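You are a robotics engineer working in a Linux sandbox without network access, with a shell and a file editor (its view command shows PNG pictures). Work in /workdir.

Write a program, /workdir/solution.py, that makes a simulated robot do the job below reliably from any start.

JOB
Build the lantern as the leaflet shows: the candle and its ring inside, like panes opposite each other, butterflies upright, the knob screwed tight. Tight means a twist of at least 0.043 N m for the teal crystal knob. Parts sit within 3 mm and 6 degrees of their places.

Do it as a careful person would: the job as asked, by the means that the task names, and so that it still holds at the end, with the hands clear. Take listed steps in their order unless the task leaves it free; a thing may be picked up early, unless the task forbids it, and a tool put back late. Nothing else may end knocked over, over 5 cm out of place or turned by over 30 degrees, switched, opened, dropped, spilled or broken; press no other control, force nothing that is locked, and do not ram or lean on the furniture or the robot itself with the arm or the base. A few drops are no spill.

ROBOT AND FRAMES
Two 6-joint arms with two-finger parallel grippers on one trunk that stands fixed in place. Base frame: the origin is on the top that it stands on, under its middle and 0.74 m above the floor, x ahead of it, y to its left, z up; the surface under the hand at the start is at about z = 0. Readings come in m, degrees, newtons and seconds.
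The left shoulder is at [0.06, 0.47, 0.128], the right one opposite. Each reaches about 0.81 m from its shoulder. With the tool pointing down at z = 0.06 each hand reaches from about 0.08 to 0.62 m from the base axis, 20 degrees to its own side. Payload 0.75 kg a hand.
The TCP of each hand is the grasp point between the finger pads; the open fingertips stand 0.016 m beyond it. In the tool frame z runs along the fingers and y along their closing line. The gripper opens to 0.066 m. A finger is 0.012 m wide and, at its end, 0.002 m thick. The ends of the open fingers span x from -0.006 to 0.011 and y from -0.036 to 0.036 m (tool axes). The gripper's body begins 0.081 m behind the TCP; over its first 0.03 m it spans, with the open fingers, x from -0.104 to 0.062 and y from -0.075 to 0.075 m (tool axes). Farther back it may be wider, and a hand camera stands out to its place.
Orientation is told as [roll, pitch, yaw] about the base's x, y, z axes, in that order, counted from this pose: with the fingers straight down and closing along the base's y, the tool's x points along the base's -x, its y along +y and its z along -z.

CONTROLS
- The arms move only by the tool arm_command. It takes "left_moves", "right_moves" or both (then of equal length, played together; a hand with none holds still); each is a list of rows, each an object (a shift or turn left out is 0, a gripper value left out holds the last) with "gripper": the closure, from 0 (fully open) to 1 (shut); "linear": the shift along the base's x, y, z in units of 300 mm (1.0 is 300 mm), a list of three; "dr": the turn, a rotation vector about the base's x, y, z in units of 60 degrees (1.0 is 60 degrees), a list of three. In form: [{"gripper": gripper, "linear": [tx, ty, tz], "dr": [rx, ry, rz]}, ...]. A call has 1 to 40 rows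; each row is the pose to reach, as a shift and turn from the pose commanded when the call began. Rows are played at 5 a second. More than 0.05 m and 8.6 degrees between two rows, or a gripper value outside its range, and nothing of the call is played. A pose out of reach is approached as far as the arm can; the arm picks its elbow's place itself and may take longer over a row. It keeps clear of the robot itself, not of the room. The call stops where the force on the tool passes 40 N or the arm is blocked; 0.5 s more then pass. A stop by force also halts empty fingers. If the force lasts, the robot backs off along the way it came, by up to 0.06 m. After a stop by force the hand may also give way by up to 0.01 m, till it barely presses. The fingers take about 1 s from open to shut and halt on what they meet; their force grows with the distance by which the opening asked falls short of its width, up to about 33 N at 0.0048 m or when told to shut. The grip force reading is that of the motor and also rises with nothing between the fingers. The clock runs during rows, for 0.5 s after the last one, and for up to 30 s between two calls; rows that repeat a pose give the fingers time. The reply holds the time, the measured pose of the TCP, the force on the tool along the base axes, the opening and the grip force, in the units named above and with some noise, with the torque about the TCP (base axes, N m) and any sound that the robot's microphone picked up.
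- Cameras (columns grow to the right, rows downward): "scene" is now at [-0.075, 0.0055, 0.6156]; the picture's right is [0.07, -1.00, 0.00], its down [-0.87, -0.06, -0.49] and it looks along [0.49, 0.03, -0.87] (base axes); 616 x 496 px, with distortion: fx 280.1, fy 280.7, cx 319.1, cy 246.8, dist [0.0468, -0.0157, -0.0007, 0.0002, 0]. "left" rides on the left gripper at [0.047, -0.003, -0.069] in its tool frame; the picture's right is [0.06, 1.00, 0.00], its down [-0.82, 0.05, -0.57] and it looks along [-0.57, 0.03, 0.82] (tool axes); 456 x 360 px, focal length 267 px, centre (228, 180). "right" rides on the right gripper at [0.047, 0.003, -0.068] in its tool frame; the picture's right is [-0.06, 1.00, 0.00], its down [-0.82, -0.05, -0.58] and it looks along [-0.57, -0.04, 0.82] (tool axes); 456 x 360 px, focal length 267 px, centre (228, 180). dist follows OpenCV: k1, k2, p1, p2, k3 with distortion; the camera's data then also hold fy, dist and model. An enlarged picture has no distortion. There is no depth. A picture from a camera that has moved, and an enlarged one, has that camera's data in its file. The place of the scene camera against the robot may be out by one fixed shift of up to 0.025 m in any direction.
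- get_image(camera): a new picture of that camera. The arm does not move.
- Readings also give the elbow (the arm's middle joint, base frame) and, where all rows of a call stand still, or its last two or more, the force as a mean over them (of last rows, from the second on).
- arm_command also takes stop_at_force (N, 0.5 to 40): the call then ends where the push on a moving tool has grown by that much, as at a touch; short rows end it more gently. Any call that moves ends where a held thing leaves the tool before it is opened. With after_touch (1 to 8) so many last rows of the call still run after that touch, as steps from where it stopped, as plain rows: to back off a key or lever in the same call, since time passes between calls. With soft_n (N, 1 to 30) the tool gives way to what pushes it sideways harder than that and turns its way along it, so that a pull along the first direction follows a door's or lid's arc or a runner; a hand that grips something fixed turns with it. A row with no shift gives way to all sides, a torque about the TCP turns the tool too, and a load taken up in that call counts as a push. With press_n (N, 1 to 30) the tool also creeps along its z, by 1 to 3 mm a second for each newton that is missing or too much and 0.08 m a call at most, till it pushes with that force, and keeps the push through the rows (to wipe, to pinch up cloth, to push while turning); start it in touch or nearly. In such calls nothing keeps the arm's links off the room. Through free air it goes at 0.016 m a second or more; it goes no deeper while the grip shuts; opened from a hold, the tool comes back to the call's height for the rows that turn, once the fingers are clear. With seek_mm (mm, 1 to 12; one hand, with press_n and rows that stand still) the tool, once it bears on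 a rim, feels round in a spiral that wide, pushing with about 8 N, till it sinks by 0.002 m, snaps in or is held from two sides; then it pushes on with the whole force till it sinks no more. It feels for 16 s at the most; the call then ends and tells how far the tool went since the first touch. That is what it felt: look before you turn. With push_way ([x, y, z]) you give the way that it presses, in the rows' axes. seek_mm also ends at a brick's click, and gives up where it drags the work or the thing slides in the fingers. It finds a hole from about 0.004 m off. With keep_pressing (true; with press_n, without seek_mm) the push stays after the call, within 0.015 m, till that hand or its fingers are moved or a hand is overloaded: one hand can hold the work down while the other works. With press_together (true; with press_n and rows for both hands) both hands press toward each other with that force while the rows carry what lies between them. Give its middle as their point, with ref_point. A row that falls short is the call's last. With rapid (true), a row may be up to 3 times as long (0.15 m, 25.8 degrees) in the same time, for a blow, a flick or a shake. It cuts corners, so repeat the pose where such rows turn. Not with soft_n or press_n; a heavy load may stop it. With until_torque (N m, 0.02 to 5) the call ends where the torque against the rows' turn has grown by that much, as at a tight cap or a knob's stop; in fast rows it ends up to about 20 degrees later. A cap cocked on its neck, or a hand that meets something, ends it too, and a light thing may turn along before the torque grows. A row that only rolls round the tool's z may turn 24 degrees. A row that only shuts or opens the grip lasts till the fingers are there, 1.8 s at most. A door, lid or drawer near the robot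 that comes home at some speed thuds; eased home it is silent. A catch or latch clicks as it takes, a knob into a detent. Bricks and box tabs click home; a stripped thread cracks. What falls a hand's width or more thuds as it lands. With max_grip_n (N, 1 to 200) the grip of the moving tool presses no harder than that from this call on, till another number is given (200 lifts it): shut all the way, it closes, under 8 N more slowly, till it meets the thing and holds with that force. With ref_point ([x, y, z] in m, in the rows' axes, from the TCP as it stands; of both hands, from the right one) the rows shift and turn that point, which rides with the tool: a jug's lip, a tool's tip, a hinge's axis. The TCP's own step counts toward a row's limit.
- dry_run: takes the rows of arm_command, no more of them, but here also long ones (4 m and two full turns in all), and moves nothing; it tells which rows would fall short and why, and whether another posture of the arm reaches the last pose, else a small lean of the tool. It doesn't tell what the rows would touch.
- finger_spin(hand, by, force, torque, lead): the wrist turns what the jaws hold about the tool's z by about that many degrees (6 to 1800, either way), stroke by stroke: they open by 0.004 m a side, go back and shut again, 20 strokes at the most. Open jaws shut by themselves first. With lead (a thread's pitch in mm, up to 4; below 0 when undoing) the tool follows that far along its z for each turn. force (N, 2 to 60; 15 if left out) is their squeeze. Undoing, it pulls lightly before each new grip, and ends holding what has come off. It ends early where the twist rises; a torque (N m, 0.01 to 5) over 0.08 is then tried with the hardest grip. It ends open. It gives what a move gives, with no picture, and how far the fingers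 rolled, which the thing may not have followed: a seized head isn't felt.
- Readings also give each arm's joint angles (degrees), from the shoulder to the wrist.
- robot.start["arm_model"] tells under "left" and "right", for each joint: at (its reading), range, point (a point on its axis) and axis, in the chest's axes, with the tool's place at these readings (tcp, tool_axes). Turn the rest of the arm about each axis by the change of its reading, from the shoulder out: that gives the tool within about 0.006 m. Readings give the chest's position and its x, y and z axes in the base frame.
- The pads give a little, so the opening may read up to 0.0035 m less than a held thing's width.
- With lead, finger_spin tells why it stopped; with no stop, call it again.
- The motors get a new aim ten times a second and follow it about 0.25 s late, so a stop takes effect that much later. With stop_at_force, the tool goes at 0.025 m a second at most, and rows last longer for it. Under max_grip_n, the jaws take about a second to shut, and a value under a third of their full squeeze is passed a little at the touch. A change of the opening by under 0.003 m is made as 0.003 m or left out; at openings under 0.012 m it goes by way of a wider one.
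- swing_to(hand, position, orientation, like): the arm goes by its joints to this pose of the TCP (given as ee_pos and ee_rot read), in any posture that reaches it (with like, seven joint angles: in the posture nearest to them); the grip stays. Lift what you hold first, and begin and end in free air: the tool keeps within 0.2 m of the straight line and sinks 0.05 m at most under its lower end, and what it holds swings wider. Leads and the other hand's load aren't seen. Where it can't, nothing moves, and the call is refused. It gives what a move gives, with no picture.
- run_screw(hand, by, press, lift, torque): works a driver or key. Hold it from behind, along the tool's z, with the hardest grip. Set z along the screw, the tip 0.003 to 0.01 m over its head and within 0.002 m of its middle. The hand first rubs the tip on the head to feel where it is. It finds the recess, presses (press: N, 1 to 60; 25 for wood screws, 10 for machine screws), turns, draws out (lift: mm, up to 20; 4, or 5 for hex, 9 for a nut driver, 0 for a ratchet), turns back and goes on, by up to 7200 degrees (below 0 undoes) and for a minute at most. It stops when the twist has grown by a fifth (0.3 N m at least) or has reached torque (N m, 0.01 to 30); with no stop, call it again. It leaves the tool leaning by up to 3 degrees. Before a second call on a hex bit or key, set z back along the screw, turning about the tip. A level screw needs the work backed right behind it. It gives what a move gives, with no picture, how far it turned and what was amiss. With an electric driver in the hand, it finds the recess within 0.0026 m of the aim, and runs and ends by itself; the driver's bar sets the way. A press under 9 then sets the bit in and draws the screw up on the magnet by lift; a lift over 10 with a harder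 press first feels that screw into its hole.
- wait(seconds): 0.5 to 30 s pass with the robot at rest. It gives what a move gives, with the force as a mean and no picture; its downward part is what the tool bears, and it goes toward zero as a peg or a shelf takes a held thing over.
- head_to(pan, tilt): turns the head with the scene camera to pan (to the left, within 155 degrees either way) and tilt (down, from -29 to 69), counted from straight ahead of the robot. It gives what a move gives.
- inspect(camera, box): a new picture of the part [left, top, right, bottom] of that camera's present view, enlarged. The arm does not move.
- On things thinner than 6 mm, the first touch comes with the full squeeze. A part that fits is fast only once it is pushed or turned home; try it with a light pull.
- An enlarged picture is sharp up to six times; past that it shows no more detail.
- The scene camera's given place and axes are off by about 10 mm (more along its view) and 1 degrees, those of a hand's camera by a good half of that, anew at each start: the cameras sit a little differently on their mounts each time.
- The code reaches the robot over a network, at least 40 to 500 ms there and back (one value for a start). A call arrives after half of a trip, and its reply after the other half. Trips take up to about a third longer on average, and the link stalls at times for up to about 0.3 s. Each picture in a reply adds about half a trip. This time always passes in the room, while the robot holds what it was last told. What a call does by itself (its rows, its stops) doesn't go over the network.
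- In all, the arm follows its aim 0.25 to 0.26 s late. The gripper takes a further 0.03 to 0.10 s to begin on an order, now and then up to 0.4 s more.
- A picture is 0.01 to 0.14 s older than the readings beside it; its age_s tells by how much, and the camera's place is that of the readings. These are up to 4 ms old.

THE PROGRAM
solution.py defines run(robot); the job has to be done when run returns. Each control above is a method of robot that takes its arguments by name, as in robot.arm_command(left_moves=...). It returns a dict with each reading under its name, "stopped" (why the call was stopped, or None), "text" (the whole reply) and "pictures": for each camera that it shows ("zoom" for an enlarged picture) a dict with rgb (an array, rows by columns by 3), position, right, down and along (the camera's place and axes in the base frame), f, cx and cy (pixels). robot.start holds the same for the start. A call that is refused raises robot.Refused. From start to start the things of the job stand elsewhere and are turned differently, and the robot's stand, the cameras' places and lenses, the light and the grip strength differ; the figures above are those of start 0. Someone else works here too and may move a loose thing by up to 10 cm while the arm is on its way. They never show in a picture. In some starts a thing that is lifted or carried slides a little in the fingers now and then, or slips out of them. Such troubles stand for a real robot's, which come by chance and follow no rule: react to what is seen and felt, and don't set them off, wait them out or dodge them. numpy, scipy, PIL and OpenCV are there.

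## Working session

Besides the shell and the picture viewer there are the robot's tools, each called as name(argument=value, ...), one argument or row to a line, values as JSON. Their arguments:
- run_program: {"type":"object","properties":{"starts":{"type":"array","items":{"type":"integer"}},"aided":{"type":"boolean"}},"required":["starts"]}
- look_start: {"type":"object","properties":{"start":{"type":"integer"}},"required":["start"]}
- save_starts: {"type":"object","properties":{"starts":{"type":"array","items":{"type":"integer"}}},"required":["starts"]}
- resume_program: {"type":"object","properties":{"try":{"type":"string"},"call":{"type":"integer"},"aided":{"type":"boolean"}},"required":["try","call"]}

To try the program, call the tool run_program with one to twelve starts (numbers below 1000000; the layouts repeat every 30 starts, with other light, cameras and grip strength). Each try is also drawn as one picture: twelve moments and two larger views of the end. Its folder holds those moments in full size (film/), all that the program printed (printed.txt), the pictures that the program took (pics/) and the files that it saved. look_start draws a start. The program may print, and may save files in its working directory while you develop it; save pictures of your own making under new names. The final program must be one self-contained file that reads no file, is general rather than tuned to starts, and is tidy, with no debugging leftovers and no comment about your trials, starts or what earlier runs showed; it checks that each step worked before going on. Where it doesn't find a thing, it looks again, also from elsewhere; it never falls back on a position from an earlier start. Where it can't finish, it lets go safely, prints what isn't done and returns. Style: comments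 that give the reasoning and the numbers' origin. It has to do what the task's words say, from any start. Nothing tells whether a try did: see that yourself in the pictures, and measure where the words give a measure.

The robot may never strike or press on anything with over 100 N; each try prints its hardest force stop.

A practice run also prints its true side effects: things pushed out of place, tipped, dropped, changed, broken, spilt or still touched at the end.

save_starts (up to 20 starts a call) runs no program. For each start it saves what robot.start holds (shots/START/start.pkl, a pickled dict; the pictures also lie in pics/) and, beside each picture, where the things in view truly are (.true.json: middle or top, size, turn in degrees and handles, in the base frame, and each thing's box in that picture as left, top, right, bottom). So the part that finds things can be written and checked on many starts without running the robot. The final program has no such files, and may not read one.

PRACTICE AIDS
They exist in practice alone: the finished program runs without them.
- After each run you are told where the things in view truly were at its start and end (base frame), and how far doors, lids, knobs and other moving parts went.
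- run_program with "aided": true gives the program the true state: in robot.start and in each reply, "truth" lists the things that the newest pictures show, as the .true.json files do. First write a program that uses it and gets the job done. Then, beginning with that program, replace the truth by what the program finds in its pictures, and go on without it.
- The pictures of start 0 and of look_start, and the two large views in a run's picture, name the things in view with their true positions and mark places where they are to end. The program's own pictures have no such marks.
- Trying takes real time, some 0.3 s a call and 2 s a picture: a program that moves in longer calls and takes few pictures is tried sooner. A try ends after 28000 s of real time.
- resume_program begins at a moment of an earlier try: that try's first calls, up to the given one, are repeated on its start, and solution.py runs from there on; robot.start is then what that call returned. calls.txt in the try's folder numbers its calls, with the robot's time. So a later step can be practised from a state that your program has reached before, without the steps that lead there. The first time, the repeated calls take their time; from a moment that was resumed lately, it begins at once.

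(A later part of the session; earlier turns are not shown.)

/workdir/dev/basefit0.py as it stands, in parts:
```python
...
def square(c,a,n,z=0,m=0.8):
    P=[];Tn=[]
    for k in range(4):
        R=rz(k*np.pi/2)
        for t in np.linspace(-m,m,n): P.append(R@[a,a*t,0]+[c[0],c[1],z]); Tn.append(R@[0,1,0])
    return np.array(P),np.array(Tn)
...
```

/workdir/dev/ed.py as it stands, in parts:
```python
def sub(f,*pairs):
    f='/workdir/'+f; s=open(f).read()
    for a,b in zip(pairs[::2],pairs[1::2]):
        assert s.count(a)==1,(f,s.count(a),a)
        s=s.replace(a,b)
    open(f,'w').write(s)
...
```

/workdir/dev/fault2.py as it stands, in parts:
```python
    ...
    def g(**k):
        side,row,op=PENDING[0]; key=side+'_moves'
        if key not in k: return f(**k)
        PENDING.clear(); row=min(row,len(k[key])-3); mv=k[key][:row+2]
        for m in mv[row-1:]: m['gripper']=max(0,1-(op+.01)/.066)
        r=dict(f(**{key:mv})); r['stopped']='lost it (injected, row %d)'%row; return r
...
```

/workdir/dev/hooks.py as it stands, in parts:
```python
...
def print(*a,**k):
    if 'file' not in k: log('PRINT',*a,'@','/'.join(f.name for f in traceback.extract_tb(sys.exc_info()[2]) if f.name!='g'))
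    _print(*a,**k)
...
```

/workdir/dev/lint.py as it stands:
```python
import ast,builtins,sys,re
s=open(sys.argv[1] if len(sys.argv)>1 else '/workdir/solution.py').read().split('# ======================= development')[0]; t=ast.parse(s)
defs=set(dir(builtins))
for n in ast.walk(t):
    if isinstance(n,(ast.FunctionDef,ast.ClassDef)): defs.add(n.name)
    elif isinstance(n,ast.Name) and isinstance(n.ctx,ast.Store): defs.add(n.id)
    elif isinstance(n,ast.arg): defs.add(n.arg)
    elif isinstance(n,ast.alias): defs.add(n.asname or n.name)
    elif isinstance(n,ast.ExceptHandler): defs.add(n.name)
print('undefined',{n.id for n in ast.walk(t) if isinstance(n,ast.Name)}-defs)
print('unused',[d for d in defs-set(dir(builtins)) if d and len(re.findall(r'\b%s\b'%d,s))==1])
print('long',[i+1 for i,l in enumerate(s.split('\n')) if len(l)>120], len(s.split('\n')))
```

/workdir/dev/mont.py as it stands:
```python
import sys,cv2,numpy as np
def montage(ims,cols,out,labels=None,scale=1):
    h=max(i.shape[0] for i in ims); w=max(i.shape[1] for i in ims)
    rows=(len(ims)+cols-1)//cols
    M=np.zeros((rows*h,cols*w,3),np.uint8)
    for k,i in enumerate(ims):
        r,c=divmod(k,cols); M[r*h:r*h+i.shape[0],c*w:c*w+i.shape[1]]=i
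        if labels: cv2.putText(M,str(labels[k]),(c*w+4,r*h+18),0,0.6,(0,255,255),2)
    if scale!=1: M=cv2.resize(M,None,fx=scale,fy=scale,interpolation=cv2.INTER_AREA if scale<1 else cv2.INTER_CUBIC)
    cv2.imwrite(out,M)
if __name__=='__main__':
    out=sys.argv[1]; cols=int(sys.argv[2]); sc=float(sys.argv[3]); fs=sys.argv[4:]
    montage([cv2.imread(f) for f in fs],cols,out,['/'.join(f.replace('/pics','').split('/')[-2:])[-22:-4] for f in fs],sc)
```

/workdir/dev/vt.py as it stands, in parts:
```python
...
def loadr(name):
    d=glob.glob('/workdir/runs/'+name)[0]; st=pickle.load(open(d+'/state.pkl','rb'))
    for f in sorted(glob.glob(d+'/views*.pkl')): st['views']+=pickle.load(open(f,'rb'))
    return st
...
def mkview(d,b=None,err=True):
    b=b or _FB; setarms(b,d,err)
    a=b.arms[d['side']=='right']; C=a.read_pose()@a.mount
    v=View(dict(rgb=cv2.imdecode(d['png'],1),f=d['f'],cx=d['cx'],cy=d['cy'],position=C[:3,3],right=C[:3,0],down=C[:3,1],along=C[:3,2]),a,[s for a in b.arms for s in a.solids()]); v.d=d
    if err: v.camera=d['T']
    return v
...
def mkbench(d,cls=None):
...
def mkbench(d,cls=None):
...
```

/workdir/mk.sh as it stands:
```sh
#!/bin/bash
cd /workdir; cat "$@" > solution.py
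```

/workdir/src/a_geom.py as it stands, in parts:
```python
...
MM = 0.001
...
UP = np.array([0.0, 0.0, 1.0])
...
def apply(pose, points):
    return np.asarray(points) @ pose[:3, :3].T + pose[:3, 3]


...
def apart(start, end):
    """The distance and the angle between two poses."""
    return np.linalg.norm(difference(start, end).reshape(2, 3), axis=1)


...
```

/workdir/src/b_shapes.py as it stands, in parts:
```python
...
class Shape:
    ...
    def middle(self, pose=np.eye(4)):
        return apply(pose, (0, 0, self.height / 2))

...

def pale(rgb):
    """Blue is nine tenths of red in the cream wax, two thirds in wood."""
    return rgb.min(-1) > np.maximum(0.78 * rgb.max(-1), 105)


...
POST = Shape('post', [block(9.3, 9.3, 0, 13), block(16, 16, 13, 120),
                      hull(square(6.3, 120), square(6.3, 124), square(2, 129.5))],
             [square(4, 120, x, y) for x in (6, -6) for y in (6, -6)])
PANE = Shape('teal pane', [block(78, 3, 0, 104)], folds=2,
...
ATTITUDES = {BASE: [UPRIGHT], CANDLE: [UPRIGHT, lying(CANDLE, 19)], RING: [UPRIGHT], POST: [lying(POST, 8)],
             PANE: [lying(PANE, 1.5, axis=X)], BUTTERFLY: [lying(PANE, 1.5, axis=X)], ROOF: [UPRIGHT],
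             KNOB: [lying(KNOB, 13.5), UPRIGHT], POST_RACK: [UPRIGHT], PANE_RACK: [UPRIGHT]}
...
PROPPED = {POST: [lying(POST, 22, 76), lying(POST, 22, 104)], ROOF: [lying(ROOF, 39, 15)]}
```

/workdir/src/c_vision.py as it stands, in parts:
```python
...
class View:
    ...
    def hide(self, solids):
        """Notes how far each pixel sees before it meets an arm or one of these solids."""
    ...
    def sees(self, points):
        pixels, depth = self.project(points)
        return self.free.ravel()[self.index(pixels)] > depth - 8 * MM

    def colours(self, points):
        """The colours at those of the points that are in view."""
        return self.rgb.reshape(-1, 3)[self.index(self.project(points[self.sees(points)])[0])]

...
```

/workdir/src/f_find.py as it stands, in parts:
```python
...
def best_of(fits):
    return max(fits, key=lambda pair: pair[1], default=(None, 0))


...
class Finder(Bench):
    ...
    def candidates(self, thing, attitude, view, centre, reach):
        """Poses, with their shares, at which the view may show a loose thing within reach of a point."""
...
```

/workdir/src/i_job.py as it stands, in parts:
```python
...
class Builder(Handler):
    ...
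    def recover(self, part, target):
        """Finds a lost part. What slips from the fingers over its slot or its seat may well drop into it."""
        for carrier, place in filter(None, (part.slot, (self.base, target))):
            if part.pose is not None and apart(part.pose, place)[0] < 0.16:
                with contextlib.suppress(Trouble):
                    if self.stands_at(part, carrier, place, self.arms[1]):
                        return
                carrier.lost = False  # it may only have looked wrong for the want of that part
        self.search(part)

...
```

```bash
cd /workdir && dev/L 042_start130 262 340; echo; dev/L 042_start127 430 480; cat dev/t_fallen.py dev/vt.py dev/sh2.py
```

```text
265 register v62 0.79 0 -0.5 0.5 | 0.2 0 -0.3 az -38
265 stands_at post True 0.71 0.7 -2.0 -0.1 | -0.7 -0.1 9.5
265 == post left cost 0.49 tilt 24 from (297.7 88.6 16.6) to (318.1 -71.7 14.8) q [-63 35 62 -2 58 13]
267 eye_up v63 0.84 -1.1 0.3 0.4 | -0.2 -0.1 0 TRUE(2.5 1.4 0.1) t0
269 line_up True 0.1 1.8 4.4 | -0.1 -0.3 0
272 picked 1.0 -0.8 -1.9 | 0.1 0.1 -0.2 open 15.4
276 PRINT Trying again, as the left arm lost it (injected, row 2). @ persist/advance/insert/travel/travel/follow/move
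299 confirm post False v72
335 confirm post False v90
335 PRINT Trying again, as the post is nowhere to be seen. @ persist/advance/fetch/fetch/recover/search

433 register v92 0.80 0.1 0 0.6 | 0.1 -0.2 -0.2 az -147
433 stands_at post True 0.78 0.4 0.2 -0.2 | 0.3 -0.8 2.0
433 == post left cost 0.04 tilt 10 from (297.6 91.1 17.1) to (214.3 -5.0 14.4) q [-71 23 80 0 66 12]
435 eye_up v93 0.92 -0.4 1.5 -0.2 | 0.2 0 0.9 TRUE(-0.2 -1.7 0.1) t0
437 line_up True -0.8 -0.4 4.0 | 0 -0.1 -0.1
440 TEXT ['stopped in row 7 (left hand): the held thing left the tool; the commanded pose is now the measured one']
442 PRINT Trying again, as the left arm stopped in row 7 (left hand): the held thing left the tool; the commanded pose is n
445 register v94 0.56 -0.6 1.2 -0.2 | 0.1 0 -0.3 az -177
448 register v95 0.51 -0.1 0.2 0.3 | -0.1 -0.1 0.1 az 117
451 register v96 0.47 -0.7 0.5 0.6 | 0.1 0.1 -0.1 az -32
452 stands_at post False 0.20 -0.7 -0.5 0.1 | -0.4 0.2 -6.6
454 register v97 0.62 1.3 0.7 0 | 0 0.1 -0.1 az -147
457 register v98 0.58 0.7 -0.6 0 | -0.2 -0.1 0.1 az 100
460 register v99 0.56 0.6 0.5 -0.5 | 0.2 0 0 az -81
461 stands_at post False 0.17 -1.2 1.0 1.9 | 0.5 0.6 -4.3
476 confirm post (453.2 29.6 8.0) t90.0 TRUE(-91.2 61.4 30.0) t90 v104
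476 PRINT Trying again, as no arm can bring the post to its place. @ persist/advance/fetch/fetch/lay_anew
476 == post left cost 0.03 tilt 10 from (249.2 91.2 16.8) to (214.3 -5.0 14.4) q [-71 23 80 0 66 12]
479 eye_up v105 0.81 -0.8 0.4 0.2 | -0.1 0 0 TRUE(0.6 -2.1 -0.1) t0
exec(open('/workdir/dev/vt.py').read())
CASES={'122':('post',72),'126':('post',61),'127':('post',61),'128':('candle',46),'121':('post',77),'125':('post',75)}
def case(s):
    name,vi=CASES[s]; st=loadr('041_start'+s); d=st['views'][vi]; b=mkbench(d)
    p=next(t for t in b.things if t.name==name and t.lost)
    tr=[t for e in st['views'][vi-5:vi+1] for t in e['truth'] or [] if TRUE.get(t['name'])==name and t['tilt']>30][-1]
    return st,b,p,tr,vi
if __name__=='__main__':
  for s in sys.argv[1:]:
    st,b,p,tr,vi=case(s)
    fits=[]
    for d in st['views'][vi-4:vi+1]:
        v=mkview(d,b); fits+=b.candidates(p,ATTITUDES[p.shape][-1],v,np.array(tr['centre']),0)
    pose,share=best_of(fits)
    print(s,tr['centre'],tr['yaw'],tr['tilt'],'found',None if pose is None else (p.shape.middle(pose)*1e3,pose[:3,2],round(share,2)))
    if pose is None: continue
    b.place(p,pose); T=b.base.pose@b.open_seats()[0][1]
    ok=[(a.side[0],k,round(c,1)) for a in b.arms for k,g in enumerate(MAKESHIFTS[p.shape]) for c in [b.easiest_twin(a,p,pose,g,g.play,LIFT)[0]] if c<9]
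    print('   picks',len(ok),[(a,k,float(c)) for a,k,c in sorted(ok,key=lambda x:x[2])[:6]])
    t=time.time(); r=b.relay(p,T); print('   direct',len(b.plans(p,pose,T)),'relay',r and (r.arm.side,r.grasp.pose[:3,3],round(r.cost,1),p.shape.middle(r.target)),'%.0fs'%(time.time()-t),flush=True)
# helpers for looking at fits
import sys,glob,pickle,time
sys.path.insert(0,'/workdir/dev')
from mont import montage
exec(''.join(open(f).read() for f in sorted(glob.glob('/workdir/src/[a-y]_*.py'))))
np.set_printoptions(precision=2,suppress=True,linewidth=170)
def load(n): return pickle.load(open(glob.glob('/workdir/runs/%03d_*'%n)[0]+'/state.pkl','rb'))
def fe(a,b):
    e=difference(a,b); return '%5.1f %5.1f %5.1f |%5.1f %5.1f %5.1f'%(*(e[:3]/MM),*(e[3:]/DEG))
def draw(v,items,crop=True,n=450,hid=True):
    P=[]
    for sh,T,col in items:
        p,_=sh.edges(T,v.eye)
        if hid and v.free is not None: p=p[v.sees(p)]
        P.append((v.project(p)[0],col))
    a=np.vstack([p for p,_ in P]); a=a[((a>0)&(a<v.size)).all(1)]
    if crop and len(a): c=(a.min(0)+a.max(0))/2; w=(a.max(0)-a.min(0)).max()*0.58+4
    else: c=v.size/2; w=v.size[0]/2
    s=n/2/w; M=np.array([[s,0,n/2-s*c[0]],[0,s,n/2-s*c[1]]])
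    im=cv2.warpAffine(np.ascontiguousarray(v.rgb[...,::-1]),M,(n,n),flags=cv2.INTER_CUBIC)
    for p,col in P:
        for u in np.clip(p@M[:,:2].T+M[:,2],-99,2000): cv2.circle(im,(int(u[0]*16),int(u[1]*16)),16,col,-1,cv2.LINE_AA,4)
    return im
RED=(0,0,255);GRN=(0,255,0);BLU=(255,80,0)
def loadr(name):
    d=glob.glob('/workdir/runs/'+name)[0]; st=pickle.load(open(d+'/state.pkl','rb'))
    for f in sorted(glob.glob(d+'/views*.pkl')): st['views']+=pickle.load(open(f,'rb'))
    return st
SHAPES={s.name:s for s in list(globals().values())[::-1] if isinstance(s,Shape)}
TRUE={'lantern base':'base','cream votive candle':'candle','gold candle ring':'ring','lantern post':'post','butterfly pane':'pane','teal pane':'pane','lantern roof':'roof','teal crystal knob':'knob','post rack':'post rack','pane rack':'pane rack','green project board':'board'}
class FakeRobot:
    def __init__(s,i=0): s.start=pickle.load(open('/workdir/shots/%d/start.pkl'%i,'rb'))
_FB=Bench(FakeRobot())
def setarms(b,d,err=True):
    for k,a in enumerate(b.arms):
        if err: a.errors=d['err'][k]
        a.mount=d['mount'][k]; T=a.forward(d['q'][k]); a.commanded=T
        a.readings[a.side+'_ee_pos']=T[:3,3]; a.readings[a.side+'_ee_rot']=Rotation.from_matrix((T@pointing(0,0))[:3,:3]).as_euler('xyz',degrees=True); a.readings[a.side+'_opening']=d['open'][k]
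def mkview(d,b=None,err=True):
    b=b or _FB; setarms(b,d,err)
    a=b.arms[d['side']=='right']; C=a.read_pose()@a.mount
    v=View(dict(rgb=cv2.imdecode(d['png'],1),f=d['f'],cx=d['cx'],cy=d['cy'],position=C[:3,3],right=C[:3,0],down=C[:3,1],along=C[:3,2]),a,[s for a in b.arms for s in a.solids()]); v.d=d
    if err: v.camera=d['T']
    return v
def setcall(b,st,n):
    for c in st['calls'][:n]: b.arms[0].readings.update(c[3])
def truths(st):
    T={}
    for d in st['views']:
        for t in d['truth'] or []: T[t['name'],tuple(t['centre'])]=t
    return list(T.values())
def mkbench(d,cls=None):
    b=(cls or globals().get('Builder',Finder))(FakeRobot()); b.surveyed=True
    for t,r in zip(b.things,d['things']):
        t.shape,t.pose=SHAPES[r[1]],r[2]
        if len(r)>3: t.on=None if r[3] is None else b.things[r[3]]; t.lost=r[4]
    for k,a in enumerate(b.arms):
        a.errors=d['err'][k]; a.mount=d['mount'][k]; T=a.forward(d['q'][k]); a.commanded=T
        a.readings[a.side+'_ee_pos']=T[:3,3]; a.readings[a.side+'_ee_rot']=Rotation.from_matrix((T@pointing(0,0))[:3,:3]).as_euler('xyz',degrees=True); a.readings[a.side+'_opening']=d['open'][k]
        if d['load'][k]: a.load=b.things[d['load'][k][0]]; a.in_hand=d['load'][k][1]
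    return b
_mkb=mkbench
def mkbench(d,cls=None):
    b=_mkb(d,cls)
    if len(d['things'])<len(b.things) and b.board.pose is not None:
        for rack,y,parts in zip(b.racks,(125,-155),(b.posts,b.panes)):
            rack.pose,rack.on,rack.lost=b.board.pose@shift(.05,y*MM,.008),b.board,False
            for p in parts:
                if p.on is b.board: p.on=rack
    return b
exec(open('/workdir/dev/vt.py').read())
ims=[]
for a in sys.argv[1:]:
    if '_' in a: st=loadr(a); continue
    d=st['views'][int(a)]; b=mkbench(d); v=mkview(d,b); v.hide(b.solids())
    ims.append(draw(v,[(t.shape,t.pose,RED) for t in b.things[1:] if t.pose is not None and not any(t is a.load for a in b.arms)],crop=False,n=340)[36:-36])
while len(ims)%4: ims.append(ims[0]*0)
cv2.imwrite('/tmp/a.png',np.vstack([np.hstack(ims[i:i+4]) for i in range(0,len(ims),4)]))
```

View /workdir/runs/042_start127/film.png

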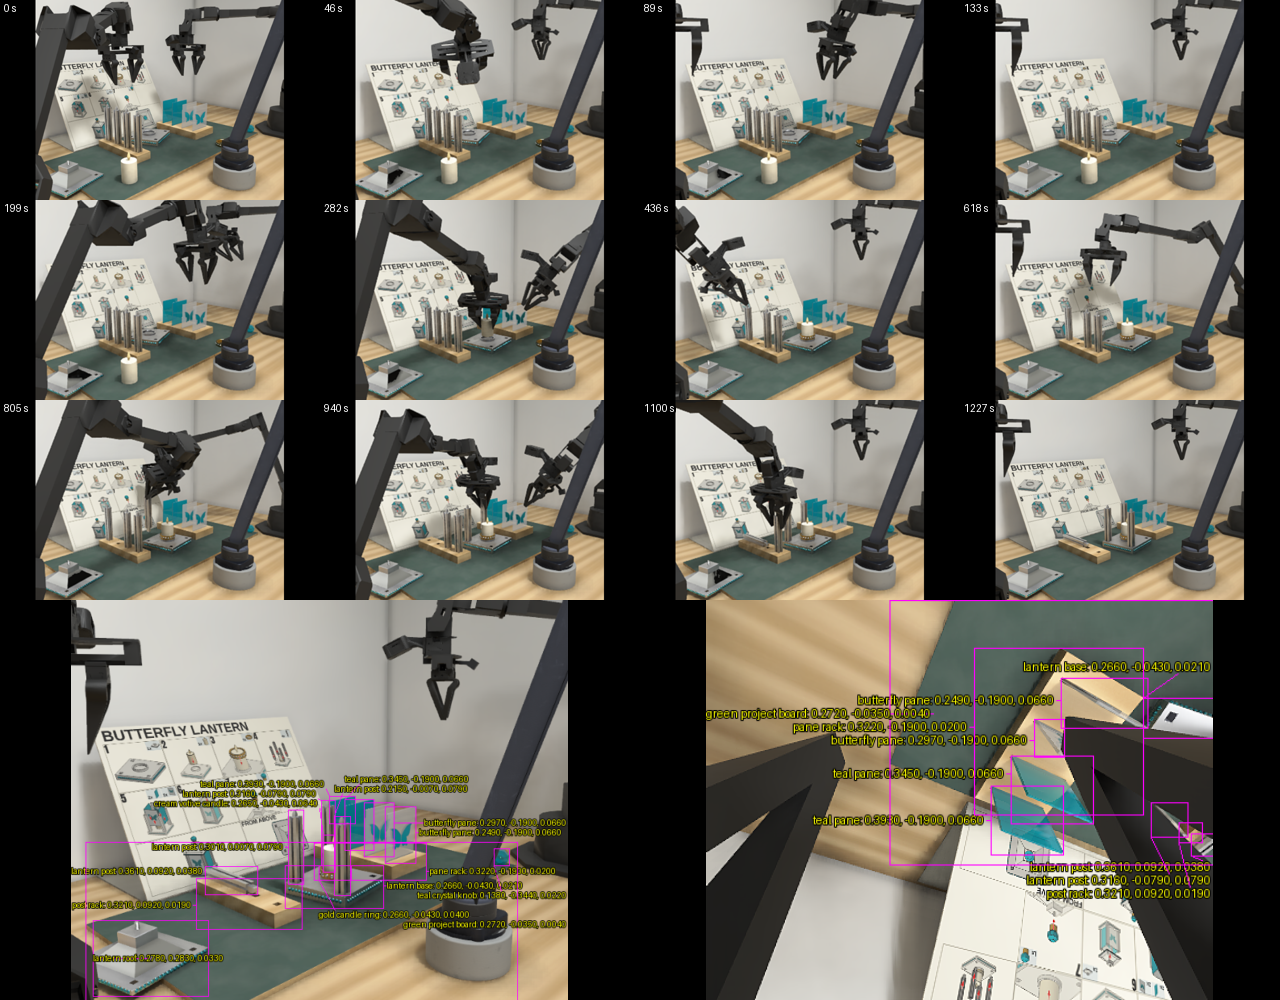

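```bash
cd /workdir && python dev/sh2.py 042_start127 100 101 103 104 042_start130 64 65 66 67
```

```text
(no output)
```

View /tmp/a.png

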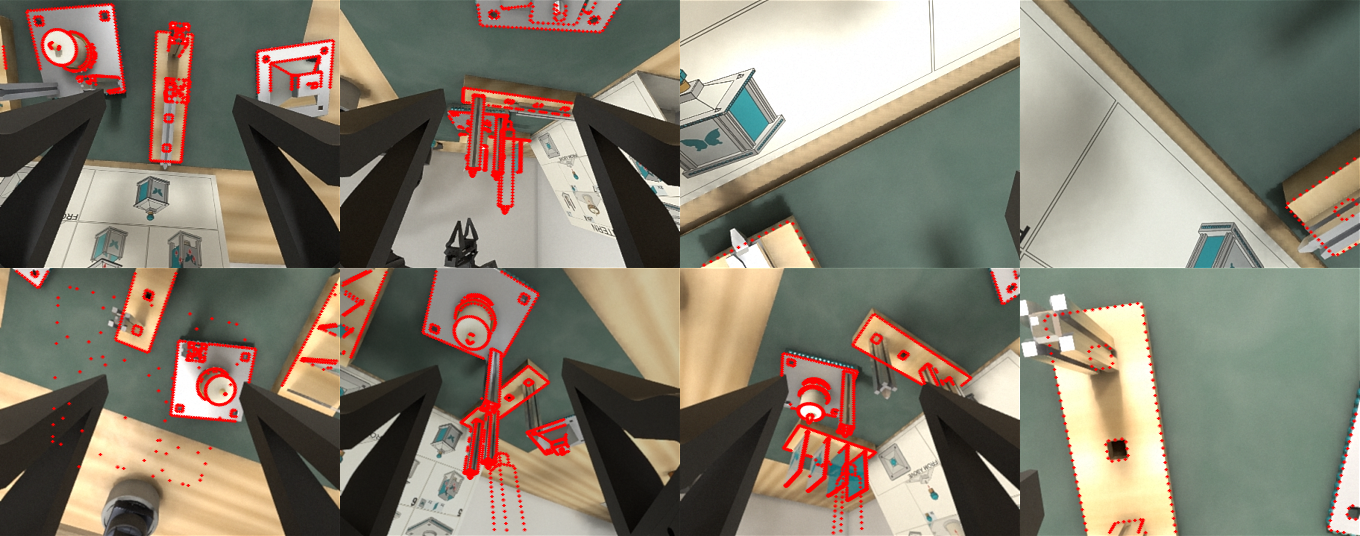

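```bash
cd /workdir && cat dev/ed.py && cat > dev/t_col.py <<'E'
exec(open('/workdir/dev/vt.py').read())
SW=np.mgrid[:1,:1,20:111:10].reshape(3,-1).T*MM
for run in sorted(glob.glob('runs/04[12]_*')):
    st=loadr(run.split('/')[1]); n=0
    for i,d in enumerate(st['views']):
        if 'look_down' not in d['tag']: continue
        tr=[t for t in d['truth'] or [] if t['name']=='lantern post' and t['tilt']>85]
        if not tr or n>=3: continue
        b=mkbench(d); v=mkview(d,b); v.hide([]); t=tr[0]
        c=np.array(t['centre'])
        if not v.sees(c[None])[0]: continue
        p=next((t for t in b.posts if t.lost),None)
        if p is None: continue
        pose,share=best_of(b.candidates(p,ATTITUDES[POST][0],v,c,0))
        if pose is None: print(run,i,'none',c); n+=1; continue
        col=v.colours(apply(pose,SW)).astype(float); n+=1
        print(run[5:],i,'%.2f'%share,'err %.0f'%(np.linalg.norm(POST.middle(pose)-c)*1e3),np.median(col,0),'b/r',np.percentile(col[:,2]/col[:,0],(10,50,90)),flush=True)
E
python dev/t_col.py
```

```text
def sub(f,*pairs):
    f='/workdir/'+f; s=open(f).read()
    for a,b in zip(pairs[::2],pairs[1::2]):
        assert s.count(a)==1,(f,s.count(a),a)
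        s=s.replace(a,b)
    open(f,'w').write(s)
def cut(f,a,b,new):
    f='/workdir/'+f; s=open(f).read(); assert s.count(a)==1,(s.count(a),a); i=s.index(a); j=s.index(b,i+1) if b else len(s)
    open(f,'w').write(s[:i]+new+s[j:])
041_start121 73 0.76 err 6 [116. 105.  99.] b/r [0.84 0.85 0.85]
041_start121 74 0.57 err 6 [131. 117. 105.] b/r [0.77 0.81 0.82]
041_start121 75 0.48 err 23 [150.5 139.5 130. ] b/r [0.85 0.87 0.89]
041_start125 69 0.69 err 6 [243. 234. 234.] b/r [0.96 0.96 0.97]
041_start125 70 0.64 err 9 [255. 255. 255.] b/r [1. 1. 1.]
041_start125 71 0.57 err 15 [108.5 107.  103. ] b/r [0.87 0.94 0.96]
041_start126 57 0.81 err 4 [96. 95. 95.] b/r [0.99 0.99 1.  ]
041_start126 58 0.75 err 4 [176. 175. 175.] b/r [0.98 0.99 1.  ]
041_start126 59 0.84 err 4 [100.   99.5  98. ] b/r [0.95 0.97 0.99]
041_start127 57 0.84 err 2 [94.  94.5 94. ] b/r [0.93 1.   1.01]
041_start127 58 0.63 err 21 [195.  195.5 195.5] b/r [0.99 1.   1.  ]
numpy/_core/fromnumeric.py:3860: RuntimeWarning: Mean of empty slice.
  return _methods._mean(a, axis=axis, dtype=dtype,
numpy/_core/_methods.py:136: RuntimeWarning: invalid value encountered in divide
  ret = um.true_divide(
Traceback (most recent call last):
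  File "/workdir/dev/t_col.py", line 17, in <module>
    print(run[5:],i,'%.2f'%share,'err %.0f'%(np.linalg.norm(POST.middle(pose)-c)*1e3),np.median(col,0),'b/r',np.percentile(col[:,2]/col[:,0],(10,50,90)),flush=True)
                                                                                                             ~~~~~~~~~~~~~^^^^^^^^^^^^^^^^^^^^^^^^^^^^^^
IndexError: index -1 is out of bounds for axis 0 with size 0
```

```bash
cd /workdir && cat > /tmp/e.py <<'E'
exec(open('/workdir/dev/ed.py').read())
sub('src/b_shapes.py','''def pale(rgb):
    """Blue is nine tenths of red in the cream wax, two thirds in wood."""
    return rgb.min(-1) > np.maximum(0.78 * rgb.max(-1), 105)
''','''def grey(rgb):
    """Blue is nine tenths of red in the metal and in the cream wax, two thirds in wood."""
    return rgb.min(-1) > 0.78 * rgb.max(-1)


def pale(rgb):
    return grey(rgb) & (rgb.min(-1) > 105)
''','''             [square(4, 120, x, y) for x in (6, -6) for y in (6, -6)])''','''             [square(4, 120, x, y) for x in (6, -6) for y in (6, -6)],
             colour=grey, swatch=np.outer(range(20, 111, 10), UP) * MM)''')
sub('src/i_job.py','''apart(part.pose, place)[0] < 0.16:''','''np.linalg.norm((part.pose - place)[:2, 3]) < 0.1:''')
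E
python /tmp/e.py && cat > dev/t_conf.py <<'E'
exec(open('/workdir/dev/vt.py').read())
# candidates for a lost post in the saved search views
for a in sys.argv[1:]:
    if '_' in a: st=loadr(a); run=a; continue
    d=st['views'][int(a)]; b=mkbench(d); v=mkview(d,b); p=next(t for t in b.posts if t.lost)
    tr=[(t['centre'],t['tilt']) for t in d['truth'] if t['name']=='lantern post' and t['tilt']>4]
    G=[g for att in ATTITUDES[POST]+PROPPED[POST] for g in b.candidates(p,att,v,p.middle,0.15)]
    print(run,a,d['tag'],tr,[(tuple((POST.middle(g[0])*1e3).astype(int).tolist()),round(float(g[1]),2)) for g in sorted(G,key=lambda g:-g[1])[:5]],flush=True)
E
python dev/t_conf.py 042_start127 100 101 102 103 104; for r in 121 125 126 129 131; do grep -E "confirm post" runs/042_start$r/log.txt | cut -c1-120 | head -3; done
```

```text
042_start127 100 recover/search/look_down [([0.362, 0.091, 0.038], 90)] [((297, 230, 29), 0.62), ((365, 93, 37), 0.62), ((360, 92, 51), 0.61)]
042_start127 101 recover/search/look_down [([0.362, 0.091, 0.038], 90)] []
042_start127 102 recover/search/look_down [([0.362, 0.091, 0.038], 90)] []
042_start127 103 confirm/look_closely/look_down [([0.362, 0.091, 0.038], 90)] [((427, 73, 52), 0.63), ((428, 62, 51), 0.6), ((428, 69, 30), 0.6), ((428, 70, 30), 0.59), ((424, 48, 21), 0.57)]
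042_start127 104 confirm/look_closely/look_down [([0.362, 0.091, 0.038], 90)] [((424, 111, 51), 0.6), ((446, 33, 30), 0.59), ((433, 116, 37), 0.59), ((449, 0, 21), 0.55)]
 264   547  457 confirm post (297.4 41.3 16.2) t90.0 TRUE(-5.4 -2.3 -0.2) t90 v65 29.3s
 360   722  644 confirm post False v79 45.9s
 398   820  899 confirm post False v97 226.4s
 437   935  999 confirm post False v111 62.0s
 210   450  387 confirm post (356.6 -5.6 16.1) t90.0 TRUE(4.4 -0.4 -0.1) t90 v61 28.7s
 407  1026  908 confirm post False v85 73.8s
 449  1170 1213 confirm post False v103 263.2s
 478  1269 1289 confirm post False v114 50.2s
 247   528  451 confirm post False v63 41.2s
 285   636  658 confirm post False v81 179.6s
 309   714  745 confirm post False v90 79.2s
```

```bash
cd /workdir && ./mk.sh src/[a-i]_*.py dev/dbg.py dev/hooks.py && python dev/lint.py && mkdir -p bak/c9a && cp src/*.py bak/c9a/
```

```text
undefined set()
unused []
long [] 1831
```

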